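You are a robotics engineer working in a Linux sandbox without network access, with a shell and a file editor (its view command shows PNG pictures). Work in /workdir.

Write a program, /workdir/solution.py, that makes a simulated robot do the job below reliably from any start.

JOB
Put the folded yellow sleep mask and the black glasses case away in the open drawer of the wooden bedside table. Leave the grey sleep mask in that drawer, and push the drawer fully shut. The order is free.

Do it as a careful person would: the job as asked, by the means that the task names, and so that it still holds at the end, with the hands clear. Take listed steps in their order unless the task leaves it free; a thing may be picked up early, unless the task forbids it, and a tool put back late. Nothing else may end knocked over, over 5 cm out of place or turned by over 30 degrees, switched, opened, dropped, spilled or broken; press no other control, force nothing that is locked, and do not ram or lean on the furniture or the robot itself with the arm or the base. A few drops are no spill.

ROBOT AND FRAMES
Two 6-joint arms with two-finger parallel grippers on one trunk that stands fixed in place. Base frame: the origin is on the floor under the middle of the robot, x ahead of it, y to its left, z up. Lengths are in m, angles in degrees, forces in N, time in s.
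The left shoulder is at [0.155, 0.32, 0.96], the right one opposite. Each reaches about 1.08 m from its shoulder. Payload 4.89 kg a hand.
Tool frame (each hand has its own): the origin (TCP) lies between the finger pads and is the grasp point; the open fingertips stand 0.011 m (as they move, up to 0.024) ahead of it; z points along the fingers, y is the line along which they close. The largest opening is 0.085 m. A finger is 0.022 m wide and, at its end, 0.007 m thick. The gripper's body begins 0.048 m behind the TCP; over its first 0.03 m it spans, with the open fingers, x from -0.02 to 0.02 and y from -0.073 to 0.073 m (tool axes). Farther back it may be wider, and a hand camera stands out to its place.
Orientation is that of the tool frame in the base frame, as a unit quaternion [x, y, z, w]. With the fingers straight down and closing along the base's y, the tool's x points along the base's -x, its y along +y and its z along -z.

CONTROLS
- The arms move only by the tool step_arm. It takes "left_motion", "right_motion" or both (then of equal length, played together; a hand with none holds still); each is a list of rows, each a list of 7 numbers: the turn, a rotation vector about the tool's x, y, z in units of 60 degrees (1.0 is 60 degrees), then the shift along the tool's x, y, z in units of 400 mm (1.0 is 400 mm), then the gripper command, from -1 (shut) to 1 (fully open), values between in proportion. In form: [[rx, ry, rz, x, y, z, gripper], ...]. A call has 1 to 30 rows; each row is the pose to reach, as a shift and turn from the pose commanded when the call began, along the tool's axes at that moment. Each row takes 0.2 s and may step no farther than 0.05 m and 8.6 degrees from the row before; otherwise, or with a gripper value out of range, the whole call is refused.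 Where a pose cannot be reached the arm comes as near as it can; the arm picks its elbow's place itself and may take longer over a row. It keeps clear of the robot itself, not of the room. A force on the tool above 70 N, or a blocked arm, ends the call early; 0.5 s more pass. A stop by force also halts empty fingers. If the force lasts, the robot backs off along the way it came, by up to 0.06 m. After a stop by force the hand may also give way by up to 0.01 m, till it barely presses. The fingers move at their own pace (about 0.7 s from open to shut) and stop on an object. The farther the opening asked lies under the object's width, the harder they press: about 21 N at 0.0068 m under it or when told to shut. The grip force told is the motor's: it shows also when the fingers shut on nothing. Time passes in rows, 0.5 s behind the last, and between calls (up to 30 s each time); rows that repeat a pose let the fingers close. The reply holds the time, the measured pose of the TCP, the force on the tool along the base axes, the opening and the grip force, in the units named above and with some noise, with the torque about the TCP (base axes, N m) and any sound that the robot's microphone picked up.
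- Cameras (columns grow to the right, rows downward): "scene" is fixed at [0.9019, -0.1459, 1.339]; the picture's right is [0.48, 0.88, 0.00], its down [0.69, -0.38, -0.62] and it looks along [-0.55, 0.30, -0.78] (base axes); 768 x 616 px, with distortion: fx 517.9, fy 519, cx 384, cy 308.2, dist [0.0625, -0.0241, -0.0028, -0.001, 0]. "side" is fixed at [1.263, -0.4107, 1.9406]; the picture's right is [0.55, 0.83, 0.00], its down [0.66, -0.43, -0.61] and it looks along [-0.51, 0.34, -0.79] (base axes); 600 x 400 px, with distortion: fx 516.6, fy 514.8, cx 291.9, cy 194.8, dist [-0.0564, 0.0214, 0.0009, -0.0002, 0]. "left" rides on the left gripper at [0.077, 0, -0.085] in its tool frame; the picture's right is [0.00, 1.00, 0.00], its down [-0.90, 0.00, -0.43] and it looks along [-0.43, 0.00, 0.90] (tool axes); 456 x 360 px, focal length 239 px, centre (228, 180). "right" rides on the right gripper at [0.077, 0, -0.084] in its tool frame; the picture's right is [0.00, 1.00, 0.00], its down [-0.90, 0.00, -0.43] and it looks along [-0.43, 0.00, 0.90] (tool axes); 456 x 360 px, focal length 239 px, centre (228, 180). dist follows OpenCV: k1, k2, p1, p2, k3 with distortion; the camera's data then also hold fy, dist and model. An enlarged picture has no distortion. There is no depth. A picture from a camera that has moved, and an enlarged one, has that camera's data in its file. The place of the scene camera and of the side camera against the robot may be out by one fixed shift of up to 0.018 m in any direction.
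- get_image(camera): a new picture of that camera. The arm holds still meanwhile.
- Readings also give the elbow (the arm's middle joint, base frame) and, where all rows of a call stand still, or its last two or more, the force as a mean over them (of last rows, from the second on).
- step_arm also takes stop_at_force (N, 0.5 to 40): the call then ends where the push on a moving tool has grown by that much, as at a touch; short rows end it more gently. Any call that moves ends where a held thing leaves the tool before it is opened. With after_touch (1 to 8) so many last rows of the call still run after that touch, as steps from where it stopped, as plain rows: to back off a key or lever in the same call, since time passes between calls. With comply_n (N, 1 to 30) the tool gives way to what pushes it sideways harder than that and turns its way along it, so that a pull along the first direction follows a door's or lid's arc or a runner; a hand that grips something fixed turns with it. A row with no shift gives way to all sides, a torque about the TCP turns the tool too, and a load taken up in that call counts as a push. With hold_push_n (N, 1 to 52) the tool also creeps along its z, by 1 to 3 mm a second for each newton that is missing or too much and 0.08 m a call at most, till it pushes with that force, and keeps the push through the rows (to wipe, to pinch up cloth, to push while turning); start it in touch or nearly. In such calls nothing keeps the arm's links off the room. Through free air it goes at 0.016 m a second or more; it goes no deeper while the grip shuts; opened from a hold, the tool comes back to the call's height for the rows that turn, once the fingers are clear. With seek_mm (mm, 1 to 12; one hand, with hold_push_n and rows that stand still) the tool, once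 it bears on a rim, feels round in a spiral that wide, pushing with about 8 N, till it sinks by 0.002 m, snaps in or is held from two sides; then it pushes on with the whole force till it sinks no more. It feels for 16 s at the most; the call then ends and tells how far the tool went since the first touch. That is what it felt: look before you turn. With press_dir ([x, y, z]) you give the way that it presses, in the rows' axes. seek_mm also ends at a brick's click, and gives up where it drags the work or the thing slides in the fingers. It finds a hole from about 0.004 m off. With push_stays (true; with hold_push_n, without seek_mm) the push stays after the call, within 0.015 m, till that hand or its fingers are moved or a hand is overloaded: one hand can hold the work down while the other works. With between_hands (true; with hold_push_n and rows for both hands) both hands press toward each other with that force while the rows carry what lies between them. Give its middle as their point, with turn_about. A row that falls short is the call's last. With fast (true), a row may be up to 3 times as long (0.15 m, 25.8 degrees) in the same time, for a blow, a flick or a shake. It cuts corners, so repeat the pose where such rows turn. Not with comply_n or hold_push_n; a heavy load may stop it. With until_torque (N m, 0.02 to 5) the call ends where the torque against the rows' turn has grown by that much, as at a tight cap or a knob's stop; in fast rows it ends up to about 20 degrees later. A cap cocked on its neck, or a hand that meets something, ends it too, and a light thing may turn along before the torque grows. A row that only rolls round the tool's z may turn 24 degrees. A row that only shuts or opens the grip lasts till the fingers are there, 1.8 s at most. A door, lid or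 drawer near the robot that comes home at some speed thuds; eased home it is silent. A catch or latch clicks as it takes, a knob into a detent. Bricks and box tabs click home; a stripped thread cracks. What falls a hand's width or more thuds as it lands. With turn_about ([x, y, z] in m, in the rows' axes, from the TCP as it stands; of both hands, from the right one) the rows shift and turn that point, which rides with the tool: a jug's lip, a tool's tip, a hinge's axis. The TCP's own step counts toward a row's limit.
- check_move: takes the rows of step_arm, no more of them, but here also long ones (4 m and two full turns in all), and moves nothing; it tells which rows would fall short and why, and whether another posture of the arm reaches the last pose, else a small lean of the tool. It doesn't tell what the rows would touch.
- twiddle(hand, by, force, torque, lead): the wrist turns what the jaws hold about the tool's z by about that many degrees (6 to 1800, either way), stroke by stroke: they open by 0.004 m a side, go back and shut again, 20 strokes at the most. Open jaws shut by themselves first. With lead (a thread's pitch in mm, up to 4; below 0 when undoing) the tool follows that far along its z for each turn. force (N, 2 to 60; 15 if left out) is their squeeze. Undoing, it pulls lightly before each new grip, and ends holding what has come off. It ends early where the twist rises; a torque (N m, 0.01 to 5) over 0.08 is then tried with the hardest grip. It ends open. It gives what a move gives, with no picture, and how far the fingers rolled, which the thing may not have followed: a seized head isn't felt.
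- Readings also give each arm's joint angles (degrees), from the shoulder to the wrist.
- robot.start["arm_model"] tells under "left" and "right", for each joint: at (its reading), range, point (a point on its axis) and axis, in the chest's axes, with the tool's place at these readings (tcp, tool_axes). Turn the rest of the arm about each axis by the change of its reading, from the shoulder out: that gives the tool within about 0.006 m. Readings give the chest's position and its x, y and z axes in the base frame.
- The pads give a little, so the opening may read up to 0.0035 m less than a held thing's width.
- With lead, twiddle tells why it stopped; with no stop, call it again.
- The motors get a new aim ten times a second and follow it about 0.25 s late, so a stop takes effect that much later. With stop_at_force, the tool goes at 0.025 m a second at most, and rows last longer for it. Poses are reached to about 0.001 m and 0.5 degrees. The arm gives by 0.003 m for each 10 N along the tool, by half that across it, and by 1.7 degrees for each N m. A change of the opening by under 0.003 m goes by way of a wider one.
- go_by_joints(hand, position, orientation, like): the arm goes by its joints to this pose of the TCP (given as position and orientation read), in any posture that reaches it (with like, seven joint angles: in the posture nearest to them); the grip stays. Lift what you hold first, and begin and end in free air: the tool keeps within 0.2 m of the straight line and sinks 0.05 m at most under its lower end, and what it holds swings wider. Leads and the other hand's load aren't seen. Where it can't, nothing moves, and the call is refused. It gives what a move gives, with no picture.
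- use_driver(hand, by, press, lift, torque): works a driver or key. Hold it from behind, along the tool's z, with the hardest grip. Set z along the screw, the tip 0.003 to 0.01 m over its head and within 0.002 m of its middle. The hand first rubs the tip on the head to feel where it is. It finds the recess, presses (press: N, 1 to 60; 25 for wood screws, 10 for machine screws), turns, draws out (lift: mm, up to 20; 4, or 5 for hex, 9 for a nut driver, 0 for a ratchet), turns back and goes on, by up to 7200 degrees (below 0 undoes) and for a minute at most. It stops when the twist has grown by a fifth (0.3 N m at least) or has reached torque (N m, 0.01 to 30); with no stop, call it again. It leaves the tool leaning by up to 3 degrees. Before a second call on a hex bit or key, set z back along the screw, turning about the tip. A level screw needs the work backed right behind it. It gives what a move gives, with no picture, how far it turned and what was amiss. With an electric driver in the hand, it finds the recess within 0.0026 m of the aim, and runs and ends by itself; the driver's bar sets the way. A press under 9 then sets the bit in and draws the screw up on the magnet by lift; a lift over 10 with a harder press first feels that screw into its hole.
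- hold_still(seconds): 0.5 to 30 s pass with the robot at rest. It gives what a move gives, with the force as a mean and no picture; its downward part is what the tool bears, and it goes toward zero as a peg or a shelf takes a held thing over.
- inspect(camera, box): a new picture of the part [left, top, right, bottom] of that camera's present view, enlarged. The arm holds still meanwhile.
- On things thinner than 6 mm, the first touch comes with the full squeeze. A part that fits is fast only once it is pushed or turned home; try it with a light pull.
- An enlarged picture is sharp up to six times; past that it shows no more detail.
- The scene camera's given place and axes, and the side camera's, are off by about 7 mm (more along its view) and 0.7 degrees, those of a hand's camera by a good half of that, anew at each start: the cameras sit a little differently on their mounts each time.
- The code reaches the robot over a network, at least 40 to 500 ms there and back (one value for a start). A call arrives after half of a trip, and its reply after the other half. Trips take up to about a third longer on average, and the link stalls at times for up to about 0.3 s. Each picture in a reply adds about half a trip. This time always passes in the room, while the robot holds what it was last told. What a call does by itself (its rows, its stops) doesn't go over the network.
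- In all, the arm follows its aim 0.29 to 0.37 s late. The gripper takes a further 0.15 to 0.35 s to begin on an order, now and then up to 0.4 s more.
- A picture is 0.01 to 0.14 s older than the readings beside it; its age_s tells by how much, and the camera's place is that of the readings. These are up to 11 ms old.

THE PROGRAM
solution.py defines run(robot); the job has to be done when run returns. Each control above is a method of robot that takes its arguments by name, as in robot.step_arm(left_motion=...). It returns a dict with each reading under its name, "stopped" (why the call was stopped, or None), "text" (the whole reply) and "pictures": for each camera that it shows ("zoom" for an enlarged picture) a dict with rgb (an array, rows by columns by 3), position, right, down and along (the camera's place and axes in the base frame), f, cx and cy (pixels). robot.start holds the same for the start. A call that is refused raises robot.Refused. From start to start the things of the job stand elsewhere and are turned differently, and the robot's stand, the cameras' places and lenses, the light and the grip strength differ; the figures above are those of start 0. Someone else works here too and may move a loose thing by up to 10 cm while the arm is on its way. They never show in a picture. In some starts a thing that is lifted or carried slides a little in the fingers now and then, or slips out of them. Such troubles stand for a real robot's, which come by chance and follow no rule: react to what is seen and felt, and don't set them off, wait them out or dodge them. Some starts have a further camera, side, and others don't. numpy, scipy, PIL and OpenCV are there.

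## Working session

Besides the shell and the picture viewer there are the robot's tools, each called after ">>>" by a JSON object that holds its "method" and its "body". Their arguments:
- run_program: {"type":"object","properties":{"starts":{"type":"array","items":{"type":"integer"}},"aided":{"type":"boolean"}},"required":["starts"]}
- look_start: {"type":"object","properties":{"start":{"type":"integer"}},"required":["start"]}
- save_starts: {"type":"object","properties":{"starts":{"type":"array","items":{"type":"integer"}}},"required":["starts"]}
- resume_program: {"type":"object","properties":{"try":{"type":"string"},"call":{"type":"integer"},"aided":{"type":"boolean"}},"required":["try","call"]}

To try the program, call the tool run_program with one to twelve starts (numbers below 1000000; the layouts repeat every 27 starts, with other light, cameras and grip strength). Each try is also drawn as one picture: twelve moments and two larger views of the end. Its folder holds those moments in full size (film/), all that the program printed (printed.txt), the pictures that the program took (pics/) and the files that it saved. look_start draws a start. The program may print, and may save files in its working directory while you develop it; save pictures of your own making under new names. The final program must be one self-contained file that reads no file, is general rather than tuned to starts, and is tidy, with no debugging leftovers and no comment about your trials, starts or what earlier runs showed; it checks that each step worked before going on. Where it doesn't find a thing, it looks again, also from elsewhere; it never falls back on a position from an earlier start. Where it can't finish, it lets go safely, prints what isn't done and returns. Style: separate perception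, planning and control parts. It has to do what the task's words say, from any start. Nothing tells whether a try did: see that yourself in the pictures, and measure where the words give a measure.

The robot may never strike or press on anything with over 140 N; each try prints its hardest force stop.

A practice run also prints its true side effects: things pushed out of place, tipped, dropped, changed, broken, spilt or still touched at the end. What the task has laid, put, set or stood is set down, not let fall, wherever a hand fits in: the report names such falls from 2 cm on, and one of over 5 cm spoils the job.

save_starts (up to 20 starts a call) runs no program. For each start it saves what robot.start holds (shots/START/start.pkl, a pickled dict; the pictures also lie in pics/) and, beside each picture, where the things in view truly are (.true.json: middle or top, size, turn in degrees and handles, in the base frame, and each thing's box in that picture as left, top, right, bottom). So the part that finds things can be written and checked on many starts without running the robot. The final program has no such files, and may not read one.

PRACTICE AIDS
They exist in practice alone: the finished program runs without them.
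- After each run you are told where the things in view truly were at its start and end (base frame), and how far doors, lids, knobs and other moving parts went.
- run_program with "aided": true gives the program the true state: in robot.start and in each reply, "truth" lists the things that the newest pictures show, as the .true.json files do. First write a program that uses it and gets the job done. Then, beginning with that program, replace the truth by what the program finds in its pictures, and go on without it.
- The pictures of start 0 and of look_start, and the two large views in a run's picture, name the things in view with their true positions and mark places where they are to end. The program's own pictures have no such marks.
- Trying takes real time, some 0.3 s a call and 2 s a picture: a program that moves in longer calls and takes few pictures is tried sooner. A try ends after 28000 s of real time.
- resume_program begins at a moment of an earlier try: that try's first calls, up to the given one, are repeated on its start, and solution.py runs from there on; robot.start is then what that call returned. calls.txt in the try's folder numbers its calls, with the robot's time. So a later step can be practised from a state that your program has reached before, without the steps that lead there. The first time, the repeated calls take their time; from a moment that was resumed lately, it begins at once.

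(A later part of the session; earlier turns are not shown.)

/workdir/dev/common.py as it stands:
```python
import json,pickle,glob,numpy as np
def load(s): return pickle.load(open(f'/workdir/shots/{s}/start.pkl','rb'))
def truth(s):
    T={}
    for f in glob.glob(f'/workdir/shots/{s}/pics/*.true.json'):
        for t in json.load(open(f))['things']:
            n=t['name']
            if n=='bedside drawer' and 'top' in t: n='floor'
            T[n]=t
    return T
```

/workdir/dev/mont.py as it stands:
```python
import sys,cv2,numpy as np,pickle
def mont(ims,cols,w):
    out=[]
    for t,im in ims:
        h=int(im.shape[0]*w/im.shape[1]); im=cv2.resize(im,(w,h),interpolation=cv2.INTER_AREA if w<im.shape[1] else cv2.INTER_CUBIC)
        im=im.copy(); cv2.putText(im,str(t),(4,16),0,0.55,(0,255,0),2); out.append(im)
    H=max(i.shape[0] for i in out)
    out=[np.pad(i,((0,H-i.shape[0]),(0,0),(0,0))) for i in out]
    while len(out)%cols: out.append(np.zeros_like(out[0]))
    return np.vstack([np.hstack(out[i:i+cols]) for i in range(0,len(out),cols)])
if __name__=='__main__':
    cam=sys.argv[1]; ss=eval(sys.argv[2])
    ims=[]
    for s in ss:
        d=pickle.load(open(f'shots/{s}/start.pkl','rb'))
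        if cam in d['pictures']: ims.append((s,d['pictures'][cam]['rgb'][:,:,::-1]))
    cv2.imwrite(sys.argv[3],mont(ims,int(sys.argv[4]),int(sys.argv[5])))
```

```bash
cd /workdir; cat dev/sol.py dev/hooks.py dev/build.sh dev/t_coarse.py dev/rv.py; ls runs | tail -30
```

```text
import glob,sys
sys.path.insert(0,'/workdir/dev')
for _f in sorted(glob.glob('/workdir/parts/[0-9]_*.py')): exec(compile(open(_f).read(),_f,'exec'))
from common import load,truth
def hstate(p,R,w):
    return HandState(np.array(p),R,np.r_[p,tool_angles(R)],w)
def start_views(s,cams=('scene','side','left','right')):
    d=load(s); hands={h:hstate(d[h+'_position'],Rotation.from_quat(d[h+'_orientation']).as_matrix(),0.085) for h in HANDS}
    return [View(c,d['pictures'][c],hands) for c in cams]
def true_table(s):
    t=truth(s); f=t['floor']; d=t['bedside drawer']; yaw=round(np.degrees(np.arctan2(-d['axis'][1],-d['axis'][0])))
    o=np.r_[f['top'][:2],0]+0.012*turn(yaw)[:,0]; return Table(o[0],o[1],yaw,0.198)
import pickle
def recs(d): return pickle.load(open(f'/workdir/runs/{d}/rec.pkl','rb'))
def rview(r): return View(r['cam'],r['picture'],{h:hstate(s[0],s[1],s[3]) for h,s in r['hands'].items()},r['corr'])
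def rtruth(r,name): return next((t for t in r['truth'] or [] if t['name']==name),None)


# ---- development only: log and record ----
import pickle as _pk, time as _tm
_REC=[]; _S={}; _LOG=[]
import builtins as _b
def print(*a):
    _LOG.append(' '.join(map(str,a)))
    if not _LOG[-1].startswith(' '): _b.print(_S['spy'].n,*a)
class _Spy:
    def __init__(s,r): s._r=r; s.start=r.start; s.Refused=r.Refused; s.truth=r.start.get('truth'); s.n=0
    def __getattr__(s,k):
        f=getattr(s._r,k)
        def g(**kw):
            r=f(**kw); s.n+=1
            if k=='step_arm':
                h='left' if 'left_motion' in kw else 'right'; T=_S['job'].table; p=np.array(r[h+'_position'])
                print('   [%d] %.1f %s n=%d %s T=%s w=%.4f F=%s %s %s'%(s.n,r['time'],h[0],len(kw[h+'_motion']),{a[:4]:b for a,b in kw.items() if 'motion' not in a} or '',np.round(T.from_base(p) if T else p,4).tolist(),r[h+'_grip_width'],r[h+'_contact_force'],(r['stopped'] or '').replace('the force on the tool changed by as much as was asked','touch')[:200 if 'left the' in (r['stopped'] or '') else 50],[l for l in r['text'].split('\n') if 'heard' in l] or ''))
            if k=='get_image': s.truth=r.get('truth')
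            return r
        return g
def _tt(name,T):
    for t in _S['spy'].truth or []:
        if t['name']==name:
            p=T.from_base(t['centre']); return 'TRUE %s yaw %s tilt %s z %s'%(np.round(p,4).tolist(),'yaw' in t and round(wrap(t['yaw']-T.yaw),1),t.get('tilt'),t.get('foot_top_z',t.get('top_z')))
    return ''
_view=Job.view
def _v(self,camera):
    v=_view(self,camera); T=self.table
    _REC.append(dict(cam=camera,picture=v.picture,hands={h:tuple(a.state) for h,a in self.arms.items()},corr=self.arms[camera].correction if camera in HANDS else np.zeros(6),table=T and (T.x,T.y,T.yaw,T.slide),truth=_S['spy'].truth,caller=__import__('sys')._getframe(1).f_code.co_name,n=_S['spy'].n,load=camera in HANDS and self.arms[camera].load and self.arms[camera].load.thing.name))
    if _REC[-1]['load']:
        a=self.arms[camera]; t=[t for t in _S['spy'].truth or [] if t['name']==_REC[-1]['load']]
        print('  in hand',len(_REC)-1,t and (np.round((t[0]['centre']-a.pose[:3])@a.state.axes*1e3,1).tolist(),'yaw' in t[0] and round(wrap(t[0]['yaw']-a.pose[3],180),1),t[0].get('tilt')))
    return v
Job.view=_v
_ft=find_thing
def find_thing(thing,view,table,area,known=()):
    sc,sp=_ft(thing,view,table,area,known)
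    if sc>0.35: print('  find',len(_REC)-1,thing.name,'%.2f'%sc,sp and np.round(sp,4).tolist(),_tt(thing.name,table))
    return sc,sp
_mc=measure_case
def measure_case(*a):
    r=_mc(*a); print('  measure_case',np.round(r,4).tolist()); return r
_ls=loop_side
def loop_side(*a):
    r=_ls(*a); print('  loop',r); return r
_mt=measure_table
def measure_table(view,rough):
    r=_mt(view,rough); tr=[(t['top'],t['yaw']) for t in _S['spy'].truth or [] if t['name']=='bedside drawer' and 'top' in t]
    print('  measure_table',len(_REC)-1,r and (np.round([r[0].x,r[0].y,r[0].yaw,r[0].slide],4).tolist(),np.round(r[1]*1e3,1).tolist(),tr and ('err',np.round((r[0].from_base(tr[0][0])[:2]+[r[0].slide-0.186,0])*1e3,1).tolist())))
    return r
_fT=find_table
def find_table(v):
    r=_fT(v); print('  find_table',round(r[0].x,3),round(r[0].y,3),r[0].yaw,'%.2f'%r[1]); return r
_ji=Job.__init__
def _j(self,robot): _S['job']=self; self.table=None; _ji(self,robot)
Job.__init__=_j
_run=run
def run(robot):
    _S['spy']=_Spy(robot); _REC.clear(); _LOG.clear(); t0=_tm.process_time()
    try: _run(_S['spy'])
    finally:
        _pk.dump(_REC,open('rec.pkl','wb')); open('log.txt','w').write('\n'.join(_LOG)+'\n'); _b.print('sounds',[l.split()[0]+l[l.index('heard')+6:-2] for l in _LOG if 'heard' in l]); print('cpu %.0f s'%(_tm.process_time()-t0))
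#!/bin/bash
cd /workdir; cat parts/[0-9]_*.py > solution.py; [ "$1" = final ] || cat dev/hooks.py >> solution.py; python3 -m py_compile solution.py && wc -l solution.py
from sol import *
import time
for s in range(40):
    T=true_table(s); out=[]
    for cams in(('scene','side','left','right'),('scene','left','right'),('scene',),('left','right')):
        t0=time.time(); t,sc=find_table(start_views(s,cams)); e=T.from_base([t.x,t.y,0])
        out.append('%4.0f %4.0f %4.0f sc %.2f'%(e[0]*1e3,e[1]*1e3,t.yaw-T.yaw,sc))
    print(s,' | '.join(out),'%.1fs'%(time.time()-t0),flush=True)
import pickle,cv2,numpy as np,sys
sys.path.insert(0,'/workdir/dev')
from mont import mont
items=[]
for a in sys.argv[3:]:
    d,idx=a.split(':'); R=pickle.load(open(f'/workdir/runs/{d}/rec.pkl','rb'))
    for i in idx.split(','): items.append((f'{d} {i}',np.ascontiguousarray(R[int(i)]['picture']['rgb'][...,::-1])))
cv2.imwrite('/workdir/dev/m1.png',mont(items,int(sys.argv[1]),int(sys.argv[2])))
005_start1
006_start16
007_start0
008_start4
009_start5
010_start2
011_start2
012_start2
013_start2
014_start2
015_start2
016_start2
017_start2
018_start2
019_start2
019_start4
019_start5
019_start6
020_start12
020_start2
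020_start21
020_start4
021_start0
021_start1
021_start21
021_start3
021_start6
021_start7
021_start8
021_start9
```

```bash
cd /workdir; cp -r parts parts_v3; cd dev; time python3 t_coarse.py
```

```text
0   -9  -87    0 sc 0.97 |   -2    5    0 sc 0.75 |  -17  -23    0 sc 0.28 |   -2    5    0 sc 0.59 6.5s
1   -2    6    0 sc 1.20 |   -2    6    0 sc 0.91 |   -9   13    0 sc 0.33 |   -2    6    0 sc 0.60 6.0s
2   -2   -2    0 sc 1.38 |   -2   -2    0 sc 1.17 |    5  -23    0 sc 0.32 |   -2   -2    0 sc 0.96 7.8s
3   -2    5    0 sc 1.53 |   -2    5    0 sc 1.24 |    5   12    0 sc 0.34 |   -2    5    0 sc 0.93 9.0s
4   -2   -8    0 sc 1.58 |   -2   -8    0 sc 1.27 |   -9  -15    0 sc 0.34 |   -2   -8    0 sc 0.97 7.5s
5   -2   -9    0 sc 1.22 |   -2    5    0 sc 1.00 |  -17   -9    0 sc 0.36 |   -2    5    0 sc 0.71 7.6s
6  -12   -6    0 sc 1.38 |  -12   -6    0 sc 1.06 |  -42  -41    3 sc 0.32 |   -2   -6    0 sc 0.96 7.5s
7   -2   -9    0 sc 1.31 |   -2   -9    0 sc 1.06 |   -9  -16    0 sc 0.31 |   -2    5    0 sc 0.81 7.7s
8   -2   -8    0 sc 1.35 |    5   -1    0 sc 1.14 |   -9   -1    0 sc 0.26 |    5   -1    0 sc 0.93 5.5s
9   -2   -8    0 sc 1.00 |    5   -1    0 sc 0.89 |  -45   -8    0 sc 0.35 |    5   -1    0 sc 0.74 6.1s
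10   -9   -2    0 sc 1.10 |   -2    5    0 sc 0.77 |  -17  -37    0 sc 0.22 |   -2    5    0 sc 0.68 5.7s
11   -2    5    0 sc 1.20 |   -2   -9    0 sc 0.89 |   -9   26    0 sc 0.16 |   -2   -9    0 sc 0.78 5.4s
12   -2    5    0 sc 1.25 |   -2    5    0 sc 0.91 |  517 -194  -66 sc 0.21 |   -2    5    0 sc 0.75 6.8s
13   -2   -9    0 sc 1.04 |    5   -2    0 sc 0.81 |  -52  -30    0 sc 0.32 |    5   -2    0 sc 0.69 6.3s
14   -2   -8    0 sc 1.29 |   -2   -8    0 sc 0.98 |    5  -16    0 sc 0.31 |   -2   -8    0 sc 0.68 7.7s
15   -2   -8    0 sc 1.18 |    5   -1    0 sc 1.00 |  -16    6    0 sc 0.34 |    5   -1    0 sc 0.73 7.7s
16   -9   -2    0 sc 1.49 |   -9   -2    0 sc 1.18 |   -9  -45    0 sc 0.26 |   -2    5    0 sc 1.05 10.5s
17   -9   -2    0 sc 1.28 |   -9   -2    0 sc 1.16 |   -9   -2    0 sc 0.17 |   -9   -2    0 sc 1.00 8.0s
18  -17   -9    0 sc 0.88 |   -2   24   -3 sc 0.78 |  -16   24   -3 sc 0.31 |    5   -2    0 sc 0.70 6.9s
Still running in the background as job /tmp/bash_jobs.1000/53ab8a57ca96 (pid 3911).
```

```bash
cd /workdir; cat runs/021_start0/log.txt | cut -c1-220 | head -150
```

```text
  find_table 0.539 0.269 45 0.97
   [5] 12.3 l n=16  T=[0.0781, 0.6613, 0.8798] w=0.0851 F=[0.3, -0.3, -0.1]  
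   [6] 17.1 r n=20  T=[-0.0568, -0.0382, 0.6832] w=0.0854 F=[-1.0, 0.4, -0.1]  
  measure_table 4 ([0.5366, 0.2892, 44.7531, 0.1993], [5.0, -3.1, -1.2, 0.1, 1.3, -0.5], ('err', [-1.7, 70.9]))
  find 4 glasses case 0.48 [-0.0858, 0.128, 0.307, 156.0, 0.0] TRUE [0.2296, 0.2537, 0.493] yaw -167.8 tilt 1 z [0.472, 0.514]
  find 4 grey sleep mask 0.75 [-0.0898, 0.148, 0.307, 182.0, 0.0] TRUE [-0.1058, 0.1455, 0.315] yaw False tilt None z 0.327
   [8] 29.4 r n=4  T=[-0.0688, -0.0544, 0.6832] w=0.0000 F=[-0.9, -0.5, -0.2]  
   [9] 33.2 r n=15  T=[-0.1139, -0.0574, 0.617] w=0.0000 F=[0.1, 0.2, -0.1]  
   [10] 36.7 r n=14  T=[-0.1383, -0.059, 0.4609] w=0.0000 F=[0.2, 0.2, 0.2]  
   [11] 40.0 r n=13 {'stop': 5} T=[-0.1407, -0.0607, 0.4084] w=0.0000 F=[-0.4, 0.0, 0.0]  
   [12] 43.6 r n=14 {'stop': 12} T=[-0.1808, -0.0604, 0.4095] w=0.0000 F=[2.2, 1.4, -0.8]  
   [13] 47.1 r n=14 {'stop': 12} T=[-0.2173, -0.0606, 0.4101] w=0.0000 F=[2.5, 2.0, -1.3]  
   [14] 50.4 r n=13  T=[-0.1874, -0.0617, 0.5812] w=0.0000 F=[0.7, 0.8, -0.1]  
   [15] 53.8 r n=13  T=[-0.1163, -0.0048, 0.6351] w=0.0000 F=[0.1, 0.9, -0.1]  
   [16] 57.1 r n=13  T=[-0.0555, 0.0407, 0.6821] w=0.0000 F=[-0.1, -0.1, 0.3]  
   [17] 59.6 r n=4  T=[-0.0554, 0.0408, 0.6821] w=0.0851 F=[-0.4, 0.1, -0.2]  
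  measure_table 5 ([0.5354, 0.2906, 44.6903, 0.2609], [4.9, -2.4, -1.8, 0.3, 1.4, -0.1], ('err', [-2.6, 68.7]))
  find 5 glasses case 0.53 [-0.1414, 0.128, 0.307, 166.0, 0.0] TRUE [0.2292, 0.2521, 0.493] yaw -167.7 tilt 1 z [0.472, 0.514]
  find 5 grey sleep mask 0.77 [-0.1494, 0.144, 0.307, 182.0, 0.0] TRUE [-0.1684, 0.1432, 0.315] yaw False tilt None z 0.327
  find 9 glasses case 0.84 [0.212, 0.223, 0.4725, 16.0, 0.0] TRUE [0.2292, 0.2521, 0.493] yaw -167.7 tilt 1 z [0.472, 0.514]
  find 9 glasses case 0.93 [0.22, 0.223, 0.4725, 16.0, 0.0] TRUE [0.2292, 0.2521, 0.493] yaw -167.7 tilt 1 z [0.472, 0.514]
   [23] 77.1 r n=17  T=[-0.3569, -0.2414, 0.7867] w=0.0851 F=[0.5, 0.0, -1.0]  
   [24] 81.2 r n=17  T=[-0.6185, -0.4816, 0.8785] w=0.0851 F=[0.0, -0.5, 0.1]  
   [25] 86.4 l n=22  T=[-0.0173, 0.0001, 0.6655] w=0.0851 F=[-0.3, 0.5, 0.6]  
  measure_table 10 None
  find_table 0.309 0.199 45 0.28
  measure_table 10 None
   [27] 94.9 l n=6  T=[-0.0261, -0.0597, 0.6215] w=0.0851 F=[0.3, -0.8, 0.4]  
  measure_table 11 None
  find_table 0.439 0.289 45 0.22
  measure_table 11 None
   [29] 103.0 l n=8  T=[-0.0307, 0.0601, 0.6895] w=0.0851 F=[-0.6, 0.3, -0.4]  
  measure_table 12 ([0.5197, 0.2994, 45.1307, 0.259], [1.8, 0.2, 3.9, -0.1, 0.8, 1.3], ('err', [0.9, 52.0]))
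  find 12 glasses case 0.52 [-0.1415, 0.11, 0.307, 162.0, 0.0] TRUE [0.2359, 0.233, 0.493] yaw -168.1 tilt 1 z [0.472, 0.514]
  find 12 grey sleep mask 0.86 [-0.1495, 0.128, 0.307, 182.0, 0.0] TRUE [-0.1624, 0.1271, 0.315] yaw False tilt None z 0.327
   [31] 117.7 l n=13  T=[0.2205, 0.225, 0.5879] w=0.0851 F=[-0.1, 0.8, 0.1]  
  find 13 glasses case 0.94 [0.24, 0.233, 0.4725, 10.0, 0.0] TRUE [0.2359, 0.233, 0.493] yaw -168.1 tilt 1 z [0.472, 0.514]
  measure_case [0.2373, 0.2337, 0.4725, 12.6213, 0.0]
  loop 1.0
   [33] 120.4 l n=5  T=[0.2368, 0.2368, 0.5404] w=0.0851 F=[-0.9, -0.1, 0.3]  
  find 14 glasses case 0.92 [0.2413, 0.2337, 0.4725, 10.0, 0.0] TRUE [0.2359, 0.233, 0.493] yaw -168.1 tilt 1 z [0.472, 0.514]
  measure_case [0.2371, 0.234, 0.4725, 12.7204, 0.0]
  loop 1.0
   [35] 122.6 l n=3  T=[0.236, 0.2387, 0.5383] w=0.0851 F=[0.0, -0.4, 0.3]  
   [36] 126.5 l n=16 {'stop': 4} T=[0.2358, 0.2402, 0.4988] w=0.0851 F=[0.0, -0.3, 0.1]  
  find 15 glasses case 0.72 [0.2371, 0.232, 0.4725, 12.0, 0.0] TRUE [0.2359, 0.233, 0.493] yaw -168.1 tilt 1 z [0.472, 0.514]
  measure_case [0.2377, 0.2345, 0.4725, 14.9237, 0.0]
  loop 1.0
   [38] 130.9 l n=10  T=[0.2356, 0.2402, 0.4996] w=0.0697 F=[-0.1, -0.4, 2.5]  
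   [39] 132.5 l n=4  T=[0.2356, 0.2402, 0.4996] w=0.0697 F=[-0.3, -0.1, 2.1]  
   [40] 134.6 l n=7  T=[0.2351, 0.2402, 0.5444] w=0.0697 F=[-0.4, -0.8, -1.3]  
  in hand 16 ([1.1, -4.9, 7.4], np.float64(-1.1), 1)
   [42] 140.3 l n=19  T=[0.0355, 0.0682, 0.546] w=0.0697 F=[0.0, -0.4, -0.9]  
   [43] 144.7 l n=18  T=[-0.1343, -0.0758, 0.5455] w=0.0695 F=[0.4, 0.7, -1.2]  
  in hand 17 ([1.0, -4.2, 8.5], np.float64(-1.1), 3)
   [45] 149.9 l n=22 {'stop': 4} T=[-0.1313, -0.074, 0.4375] w=0.0695 F=[0.0, 1.0, -1.5]  
   [46] 153.3 l n=21 {'stop': 4} T=[-0.1318, -0.0739, 0.3819] w=0.0695 F=[-0.2, 1.6, 0.2] stopped in row 14 (left hand): touch; the commande 
Setback: the glasses case met something on its way into the drawer.
   [47] 156.6 l n=13 {'stop': 12} T=[-0.1319, -0.0747, 0.444] w=0.0700 F=[0.8, -0.1, -1.8]  
   [48] 159.7 l n=12 {'stop': 12} T=[-0.1314, -0.0744, 0.4926] w=0.0700 F=[-0.5, -0.8, -1.0]  
   [49] 161.4 l n=5  T=[-0.1321, -0.0753, 0.5792] w=0.0692 F=[0.8, 0.3, -2.1]  
   [50] 166.6 l n=19  T=[0.0701, 0.0981, 0.5633] w=0.0682 F=[-0.3, 0.4, -1.7]  
   [51] 171.0 l n=18  T=[0.2356, 0.241, 0.5503] w=0.0682 F=[-0.4, 0.2, -0.9]  
   [52] 172.5 l n=10 {'stop': 4} T=[0.2371, 0.2416, 0.5378] w=0.0681 F=[0.0, -0.2, -1.4] stopped in row 5 (left hand): touch; the commanded 
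   [53] 174.4 l n=4  T=[0.2362, 0.2411, 0.5378] w=0.0804 F=[0.5, -0.9, -0.8]  
   [54] 176.0 l n=4  T=[0.2355, 0.2418, 0.5801] w=0.0804 F=[-0.4, -0.1, 0.6]  
   [55] 178.0 l n=4  T=[0.2355, 0.2418, 0.5801] w=0.0855 F=[0.0, 0.9, 0.0]  
   [56] 179.3 l n=3  T=[0.2355, 0.2418, 0.5801] w=0.0855 F=[0.5, 0.5, -0.3]  
   [57] 182.6 l n=13  T=[-0.0151, 0.0011, 0.66] w=0.0855 F=[0.9, -0.5, -0.4]  
  measure_table 18 ([0.4839, 0.3351, 45.078, 0.2585], [1.7, 0.1, 3.6, -0.8, 0.7, 1.2], ('err', [0.3, 1.4]))
  find 18 glasses case 0.52 [-0.143, 0.058, 0.307, 158.0, 0.0] TRUE [0.2166, 0.1976, 0.493] yaw -161.1 tilt 15 z [0.466, 0.52]
  find 18 grey sleep mask 0.94 [-0.149, 0.078, 0.307, 184.0, 0.0] TRUE [-0.1625, 0.0765, 0.315] yaw False tilt None z 0.327
  find 22 glasses case 0.74 [0.204, 0.167, 0.4725, 24.0, 0.0] TRUE [0.2166, 0.1976, 0.493] yaw -161.1 tilt 15 z [0.466, 0.52]
  find 22 glasses case 0.91 [0.212, 0.167, 0.4725, 20.0, 0.0] TRUE [0.2166, 0.1976, 0.493] yaw -161.1 tilt 15 z [0.466, 0.52]
   [63] 200.1 l n=13  T=[0.2108, 0.1673, 0.59] w=0.0855 F=[-0.3, 0.4, -0.1]  
  find 23 glasses case 0.80 [0.22, 0.199, 0.4725, 20.0, 0.0] TRUE [0.2166, 0.1976, 0.493] yaw -161.1 tilt 15 z [0.466, 0.52]
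  measure_case [0.2184, 0.1994, 0.4725, 22.1388, 0.0]
  loop 1.0
   [65] 202.2 l n=3  T=[0.2109, 0.1672, 0.5901] w=0.0855 F=[1.0, -0.1, -0.3]  
   [66] 205.7 l n=5  T=[0.2178, 0.2032, 0.5882] w=0.0855 F=[0.7, -0.2, -0.1]  
  find 24 glasses case 0.83 [0.2204, 0.1974, 0.4725, 18.0, 0.0] TRUE [0.2166, 0.1976, 0.493] yaw -161.1 tilt 15 z [0.466, 0.52]
  measure_case [0.2182, 0.1983, 0.4725, 21.5616, 0.0]
  loop 1.0
   [68] 208.2 l n=5  T=[0.2157, 0.2025, 0.5383] w=0.0855 F=[-0.7, -0.8, -0.1]  
  find 25 glasses case 0.76 [0.2222, 0.1983, 0.4725, 18.0, 0.0] TRUE [0.2166, 0.1976, 0.493] yaw -161.1 tilt 15 z [0.466, 0.52]
  measure_case [0.2187, 0.1988, 0.4725, 21.6043, 0.0]
  loop 0
   [70] 210.3 l n=3  T=[0.2166, 0.2039, 0.5397] w=0.0855 F=[-0.7, -0.1, -0.2]  
   [71] 214.2 l n=16 {'stop': 4} T=[0.2164, 0.2032, 0.4987] w=0.0855 F=[0.4, -0.7, -0.1]  
  find 26 glasses case 0.66 [0.2187, 0.1988, 0.4725, 20.0, 0.0] TRUE [0.2166, 0.1976, 0.493] yaw -161.1 tilt 15 z [0.466, 0.52]
  measure_case [0.2182, 0.1983, 0.4725, 20.5333, 0.0]
  loop 0
   [73] 218.4 l n=10  T=[0.2168, 0.2031, 0.4997] w=0.0706 F=[-1.9, -0.2, 3.1]  
   [74] 220.0 l n=4  T=[0.2168, 0.2031, 0.4997] w=0.0706 F=[0.7, -0.5, 3.6]  
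   [75] 222.1 l n=7  T=[0.2165, 0.2034, 0.5437] w=0.0706 F=[0.5, 0.0, -1.6]  
  in hand 27 ([1.5, -4.1, 6.7], np.float64(-2.9), 14)
   [77] 227.7 l n=19  T=[0.0278, 0.049, 0.5455] w=0.0706 F=[-0.3, 0.3, -1.1]  
   [78] 232.2 l n=19  T=[-0.1391, -0.0911, 0.5459] w=0.0706 F=[-0.3, 0.1, -1.3]  
  in hand 28 ([2.5, -4.4, 6.9], np.float64(-1.8), 12)
   [80] 237.4 l n=22 {'stop': 4} T=[-0.1417, -0.0883, 0.4388] w=0.0706 F=[-0.4, 0.4, -0.9]  
   [81] 242.3 l n=21 {'stop': 4} T=[-0.1423, -0.089, 0.3447] w=0.0706 F=[0.4, 0.5, 0.0]  
   [82] 245.1 l n=13 {'stop': 3} T=[-0.1423, -0.0892, 0.3336] w=0.0706 F=[0.3, -0.4, -0.4] stopped in row 11 (left hand): touch; the commande 
  in hand 29 ([2.3, -5.3, 6.6], np.float64(-1.3), 11)
   [84] 247.1 l n=4  T=[-0.142, -0.0898, 0.3337] w=0.0803 F=[-0.3, -0.8, -0.4]  
   [85] 251.2 l n=17 {'stop': 12} T=[-0.142, -0.0901, 0.4176] w=0.0803 F=[-0.1, 0.1, 0.2]  
   [86] 255.4 l n=17 {'stop': 12} T=[-0.1427, -0.0906, 0.4922] w=0.0803 F=[-0.4, -0.1, 0.0]  
   [87] 257.1 l n=5  T=[-0.1439, -0.0901, 0.5812] w=0.0803 F=[-0.1, 0.4, -0.9]  
   [88] 259.8 l n=10  T=[-0.1255, -0.0006, 0.6848] w=0.0803 F=[-0.2, -0.2, 0.0]  
   [89] 261.8 l n=4  T=[-0.1255, -0.0006, 0.6848] w=0.0847 F=[0.4, -0.9, 0.4]  
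  measure_table 30 ([0.4858, 0.337, 45.0798, 0.2586], [2.8, 1.3, 2.8, -0.7, 0.4, 0.5], ('err', [-2.2, 1.3]))
  find 30 glasses case 0.88 [-0.1431, -0.094, 0.307, 142.0, 0.0] TRUE [-0.1407, -0.0884, 0.327] yaw -38.1 tilt 15 z [0.299, 0.355]
  find 30 grey sleep mask 0.95 [-0.1491, 0.078, 0.307, 182.0, 0.0] TRUE [-0.1652, 0.0764, 0.315] yaw False tilt None z 0.327
  find 30 glasses case 0.88 [-0.1431, -0.094, 0.307, 142.0, 0.0] TRUE [-0.1407, -0.0884, 0.327] yaw -38.1 tilt 15 z [0.299, 0.355]
  measure_case [-0.1475, -0.0937, 0.307, 145.5695, 0.0]
  find 34 yellow sleep mask 0.86 [-0.33, -0.4, 0.49, 158.0, 0.0] TRUE [-0.344, -0.3717, 0.498] yaw False tilt None z 0.51
  find 34 yellow sleep mask 0.87 [-0.334, -0.376, 0.49, 160.0, 0.0] TRUE [-0.344, -0.3717, 0.498] yaw False tilt None z 0.51
  find 34 yellow sleep mask 0.90 [-0.33, -0.4, 0.49, 160.0, 0.0] TRUE [-0.344, -0.3717, 0.498] yaw False tilt None z 0.51
   [95] 289.9 l n=15  T=[-0.332, -0.3762, 0.5985] w=0.0847 F=[-0.3, 0.1, 0.6]  
  find 35 yellow sleep mask 0.83 [-0.328, -0.376, 0.49, 158.0, 0.0] TRUE [-0.344, -0.3717, 0.498] yaw False tilt None z 0.51
   [97] 293.6 l n=5  T=[-0.3284, -0.3773, 0.5453] w=0.0847 F=[0.0, -0.8, -0.9]  
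  find 36 yellow sleep mask 0.80 [-0.326, -0.378, 0.49, 156.0, 0.0] TRUE [-0.344, -0.3717, 0.498] yaw False tilt None z 0.51
   [99] 297.7 l n=6  T=[-0.3259, -0.3786, 0.5225] w=0.0847 F=[0.0, -0.3, 0.6]  
   [100] 300.4 l n=18 {'stop': 3} T=[-0.3273, -0.3779, 0.5066] w=0.0850 F=[-0.7, 0.6, 1.9] stopped in row 11 (left hand): touch; the commande 
  find 37 yellow sleep mask 0.66 [-0.324, -0.378, 0.49, 158.0, 0.0] TRUE [-0.344, -0.3717, 0.496] yaw False tilt None z 0.507
   [102] 309.1 l n=27 {'hold': 4} T=[-0.3272, -0.378, 0.5198] w=0.0106 F=[0.5, 1.5, 3.5]  
   [103] 311.0 l n=6  T=[-0.3273, -0.3773, 0.5529] w=0.0106 F=[0.0, -0.3, -0.3]  
  in hand 38 ([-17.2, 0.8, 10.9], False, None)
   [105] 315.2 l n=14  T=[-0.1911, -0.1792, 0.5486] w=0.0105 F=[-0.3, 0.7, 1.2]  
   [106] 318.7 l n=14  T=[-0.0786, -0.0097, 0.5453] w=0.0105 F=[-0.1, 0.2, -0.1]  
  in hand 39 ([-16.0, 0.6, 9.3], False, None)
   [108] 323.8 l n=21 {'stop': 4} T=[-0.0769, -0.0096, 0.4409] w=0.0105 F=[0.0, 0.1, 0.9]  
   [109] 328.5 l n=20 {'stop': 4} T=[-0.0769, -0.0102, 0.3518] w=0.0105 F=[0.4, 0.5, -0.5]  
   [110] 331.6 l n=14 {'stop': 3} T=[-0.0766, -0.0099, 0.3381] w=0.0105 F=[0.2, 0.2, 1.3] stopped in row 13 (left hand): touch; the commande 
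  in hand 40 ([-15.3, 0.5, 9.1], False, None)
   [112] 336.0 l n=10  T=[-0.0768, -0.0097, 0.3377] w=0.0702 F=[0.0, -0.1, -0.3]  
   [113] 340.1 l n=17 {'stop': 12} T=[-0.0766, -0.0108, 0.4228] w=0.0702 F=[1.4, -0.1, -0.4]  
   [114] 344.1 l n=16 {'stop': 12} T=[-0.0764, -0.0101, 0.4926] w=0.0702 F=[0.1, 0.4, 0.7]  
   [115] 345.8 l n=5  T=[-0.0771, -0.0089, 0.5801] w=0.0702 F=[0.4, -0.3, 0.7]  
   [116] 348.7 l n=11  T=[-0.0146, -0.0002, 0.6609] w=0.0702 F=[0.6, -0.9, -0.2]  
   [117] 350.6 l n=4  T=[-0.0146, -0.0002, 0.6609] w=0.0851 F=[-0.2, -0.5, 0.5]  
  measure_table 41 ([0.4838, 0.3361, 45.0886, 0.2589], [2.0, 0.0, 3.5, -1.0, 0.9, 1.0], ('err', [0.0, 0.6]))
  find 41 glasses case 0.89 [-0.1434, -0.092, 0.307, 142.0, 0.0] TRUE [-0.1387, -0.0891, 0.327] yaw -38.1 tilt 15 z [0.299, 0.355]
  find 41 yellow sleep mask 0.88 [-0.0734, -0.014, 0.307, 326.0, 0.0] TRUE [-0.0615, -0.0206, 0.315] yaw False tilt None z 0.33
  find 41 grey sleep mask 0.94 [-0.1494, 0.076, 0.307, 182.0, 0.0] TRUE [-0.1632, 0.0757, 0.315] yaw False tilt None z 0.327
  find 41 glasses case 0.89 [-0.1434, -0.092, 0.307, 142.0, 0.0] TRUE [-0.1387, -0.0891, 0.327] yaw -38.1 tilt 15 z [0.299, 0.355]
  find 41 yellow sleep mask 0.88 [-0.0734, -0.014, 0.307, 326.0, 0.0] TRUE [-0.0615, -0.0206, 0.315] yaw False tilt None z 0.33
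  measure_case [-0.1413, -0.0912, 0.307, 142.2485, 0.0]
  find 41 yellow sleep mask 0.88 [-0.0734, -0.014, 0.307, 326.0, 0.0] TRUE [-0.0615, -0.0206, 0.315] yaw False tilt None z 0.33
   [119] 364.3 l n=4  T=[-0.0126, -0.0009, 0.6609] w=0.0000 F=[0.5, 0.1, 0.1]  
   [120] 368.1 l n=15  T=[-0.2786, -0.0611, 0.4598] w=0.0000 F=[-0.2, 0.4, 0.4]  
```

```bash
cd /workdir; kill -- -$(cat /tmp/bash_jobs.1000/53ab8a57ca96/pid); cat /tmp/bash_jobs.1000/53ab8a57ca96/stdout | tail -5; grep -H "measure_table" runs/02[01]_*/log.txt runs/019_*/log.txt | cut -c1-170
```

```text
17   -9   -2    0 sc 1.28 |   -9   -2    0 sc 1.16 |   -9   -2    0 sc 0.17 |   -9   -2    0 sc 1.00 8.0s
18  -17   -9    0 sc 0.88 |   -2   24   -3 sc 0.78 |  -16   24   -3 sc 0.31 |    5   -2    0 sc 0.70 6.9s
19   -2   -8    0 sc 1.42 |   -2   -8    0 sc 1.12 |   -2   -8    0 sc 0.35 |   -2   -8    0 sc 0.77 5.3s
20   -2   -8    0 sc 1.23 |    5   -1    0 sc 1.06 |    5  -16    0 sc 0.25 |    5   -1    0 sc 0.86 6.5s
21  -11    4    0 sc 1.19 |  -11    4    0 sc 0.90 |  -11  -16    0 sc 0.37 |  -11    4    0 sc 0.58 6.4s
runs/021_start0/log.txt:  measure_table 4 ([0.5366, 0.2892, 44.7531, 0.1993], [5.0, -3.1, -1.2, 0.1, 1.3, -0.5], ('err', [-1.7, 70.9]))
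runs/021_start0/log.txt:  measure_table 5 ([0.5354, 0.2906, 44.6903, 0.2609], [4.9, -2.4, -1.8, 0.3, 1.4, -0.1], ('err', [-2.6, 68.7]))
runs/021_start0/log.txt:  measure_table 10 None
runs/021_start0/log.txt:  measure_table 10 None
runs/021_start0/log.txt:  measure_table 11 None
runs/021_start0/log.txt:  measure_table 11 None
runs/021_start0/log.txt:  measure_table 12 ([0.5197, 0.2994, 45.1307, 0.259], [1.8, 0.2, 3.9, -0.1, 0.8, 1.3], ('err', [0.9, 52.0]))
runs/021_start0/log.txt:  measure_table 18 ([0.4839, 0.3351, 45.078, 0.2585], [1.7, 0.1, 3.6, -0.8, 0.7, 1.2], ('err', [0.3, 1.4]))
runs/021_start0/log.txt:  measure_table 30 ([0.4858, 0.337, 45.0798, 0.2586], [2.8, 1.3, 2.8, -0.7, 0.4, 0.5], ('err', [-2.2, 1.3]))
runs/021_start0/log.txt:  measure_table 41 ([0.4838, 0.3361, 45.0886, 0.2589], [2.0, 0.0, 3.5, -1.0, 0.9, 1.0], ('err', [0.0, 0.6]))
runs/021_start1/log.txt:  measure_table 4 ([0.4858, 0.2678, 44.7351, 0.1994], [-2.1, 0.8, -2.5, 0.2, 0.4, 0.9], ('err', [-0.4, -0.1]))
runs/021_start1/log.txt:  measure_table 5 ([0.486, 0.2677, 44.7436, 0.262], [-1.6, 0.6, -2.4, 0.1, 0.6, 0.7], ('err', [-0.1, -0.1]))
runs/021_start1/log.txt:  measure_table 10 ([0.4843, 0.264, 44.7078, 0.2599], [-2.1, -1.1, 2.8, -0.2, -0.2, -0.3], ('err', [1.6, 1.3]))
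runs/021_start1/log.txt:  measure_table 17 ([0.4854, 0.2666, 44.6779, 0.2586], [-1.6, -2.0, 1.9, -0.3, -0.0, -0.2], ('err', [-2.4, 0.2]))
runs/021_start1/log.txt:  measure_table 28 ([0.4839, 0.2638, 44.8184, 0.2594], [-2.4, -1.0, 2.9, -0.1, -0.2, -1.3], ('err', [1.5, 1.3]))
runs/021_start21/log.txt:  measure_table 4 ([0.7854, -0.5075, -0.0744, 0.2019], [-1.0, 2.4, 1.8, -0.2, -1.2, -0.3], ('err', [-0.4, 3.5]))
runs/021_start21/log.txt:  measure_table 5 ([0.7851, -0.508, -0.0466, 0.2635], [-0.9, 2.4, 0.5, 0.3, -0.8, 0.1], ('err', [1.4, 4.0]))
runs/021_start21/log.txt:  measure_table 23 ([0.7843, -0.507, 0.0188, 0.2612], [-0.9, 2.4, 1.8, -0.7, -0.7, -0.0], ('err', [-0.1, 3.1]))
runs/021_start21/log.txt:  measure_table 34 ([0.7843, -0.5073, 0.0462, 0.2611], [-1.3, 2.6, 1.7, -0.7, -0.7, -0.7], ('err', [-0.2, 3.3]))
runs/021_start3/log.txt:  measure_table 4 ([0.4848, 0.3394, 44.7342, 0.1999], [-3.5, -3.5, 3.7, 1.4, 1.1, 1.3], ('err', [0.4, -1.2]))
runs/021_start3/log.txt:  measure_table 5 ([0.4848, 0.3392, 44.7616, 0.2614], [-3.6, -3.5, 3.8, 1.4, 1.0, 1.1], ('err', [1.1, -1.3]))
runs/021_start3/log.txt:  measure_table 10 ([0.4844, 0.3365, 45.2243, 0.2586], [-1.6, 2.5, 2.5, -0.6, 1.2, 2.4], ('err', [0.6, 0.9]))
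runs/021_start3/log.txt:  measure_table 17 ([0.4851, 0.3372, 45.2194, 0.2599], [-1.4, 2.5, 2.6, -0.5, 1.0, 2.2], ('err', [0.9, 0.9]))
runs/021_start3/log.txt:  measure_table 28 ([0.4845, 0.3363, 45.1816, 0.2586], [-1.4, 2.5, 2.8, -0.5, 1.0, 2.6], ('err', [0.6, 1.1]))
runs/021_start6/log.txt:  measure_table 4 ([0.6819, 0.094, -0.0466, 0.1982], [0.4, -2.4, -6.8, -0.3, 0.7, 1.6], ('err', [0.2, 2.0]))
runs/021_start6/log.txt:  measure_table 5 None
runs/021_start6/log.txt:  measure_table 5 None
runs/021_start6/log.txt:  measure_table 6 None
runs/021_start6/log.txt:  measure_table 6 None
runs/021_start6/log.txt:  measure_table 7 ([0.6826, 0.0945, 0.077, 0.2606], [0.6, -2.6, -6.6, -1.2, 0.8, 1.3], ('err', [-2.0, 1.6]))
runs/021_start6/log.txt:  measure_table 12 ([0.6814, 0.0954, 0.1186, 0.2582], [1.5, 2.8, -1.8, -0.7, 0.9, 0.8], ('err', [-3.2, 0.7]))
runs/021_start6/log.txt:  measure_table 26 ([0.6816, 0.0955, 0.1591, 0.2583], [1.8, 3.2, -1.6, -0.7, 0.4, 0.1], ('err', [-3.4, 0.7]))
runs/021_start6/log.txt:  measure_table 37 ([0.682, 0.0957, 0.0115, 0.2585], [2.0, 2.9, -1.7, -0.6, 0.6, 1.0], ('err', [-3.5, 0.4]))
runs/021_start7/log.txt:  measure_table 4 ([0.4856, 0.3368, 44.9426, 0.1996], [2.6, -0.4, -4.9, 1.2, 0.2, -1.6], ('err', [1.3, 1.3]))
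runs/021_start7/log.txt:  measure_table 5 ([0.4869, 0.3361, 44.9459, 0.2624], [2.7, -0.8, -5.2, 1.7, 0.4, -1.0], ('err', [1.4, 2.6]))
runs/021_start7/log.txt:  measure_table 10 ([0.4856, 0.3377, 44.9113, 0.2606], [2.5, -2.8, -2.8, -0.1, 0.2, -0.4], ('err', [-0.6, 0.5]))
runs/021_start7/log.txt:  measure_table 17 ([0.486, 0.338, 44.9224, 0.2612], [2.1, -3.0, -3.5, -0.6, 0.4, -0.4], ('err', [-0.5, 0.6]))
runs/021_start7/log.txt:  measure_table 28 ([0.4859, 0.338, 44.8883, 0.2608], [2.2, -2.6, -3.0, -0.2, 0.4, -0.3], ('err', [-0.8, 0.4]))
runs/021_start8/log.txt:  measure_table 4 ([0.4862, 0.2656, 44.8165, 0.1957], [-2.1, 2.6, 0.4, 0.2, 0.4, 1.0], ('err', [-2.9, 1.8]))
runs/021_start8/log.txt:  measure_table 5 ([0.4863, 0.2665, 44.822, 0.258], [-2.6, 2.2, -1.1, 0.3, 0.5, 1.5], ('err', [-3.6, 1.0]))
runs/021_start8/log.txt:  measure_table 10 ([0.4852, 0.2686, 45.0828, 0.2573], [-1.4, -3.1, 8.2, 1.3, -1.1, -1.1], ('err', [-4.9, -0.9]))
runs/021_start8/log.txt:  measure_table 19 ([0.4928, 0.2694, 44.9142, 0.2637], [-1.7, 1.3, -0.7, 0.4, -0.5, -0.2], ('err', [-4.4, 3.7]))
runs/021_start8/log.txt:  measure_table 30 ([0.4853, 0.2693, 45.005, 0.2578], [-1.7, -2.8, 7.5, 1.1, 0.6, 1.3], ('err', [-5.0, -1.4]))
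runs/021_start9/log.txt:  measure_table 4 ([0.5563, 0.2677, 45.0816, 0.1986], [1.4, 4.9, -3.4, -0.0, 1.5, 0.7], ('err', [-0.8, -0.3]))
runs/021_start9/log.txt:  measure_table 5 ([0.5555, 0.2687, 45.1411, 0.2596], [1.5, 4.7, -3.3, -1.5, 0.2, -0.1], ('err', [-0.7, -1.4]))
runs/021_start9/log.txt:  measure_table 10 ([0.556, 0.2666, 45.0336, 0.2582], [0.9, -3.3, 2.7, 0.5, 0.5, 0.3], ('err', [-1.1, 0.3]))
runs/021_start9/log.txt:  measure_table 19 ([0.5573, 0.268, 44.9157, 0.261], [0.2, -2.3, 2.2, 0.3, 0.6, 1.5], ('err', [-0.2, 0.1]))
runs/021_start9/log.txt:  measure_table 30 ([0.5565, 0.2673, 45.0626, 0.2591], [1.0, -3.4, 2.3, -0.0, 0.7, 0.4], ('err', [-1.0, 0.2]))grep: runs/019_*/log.txt: No such file or directory
```

```bash
cd /workdir; python3 dev/rv.py 3 456 021_start0:4,10,11,12,18 021_start6:4,5,6 021_start8:4
```

```text
(no output)
```

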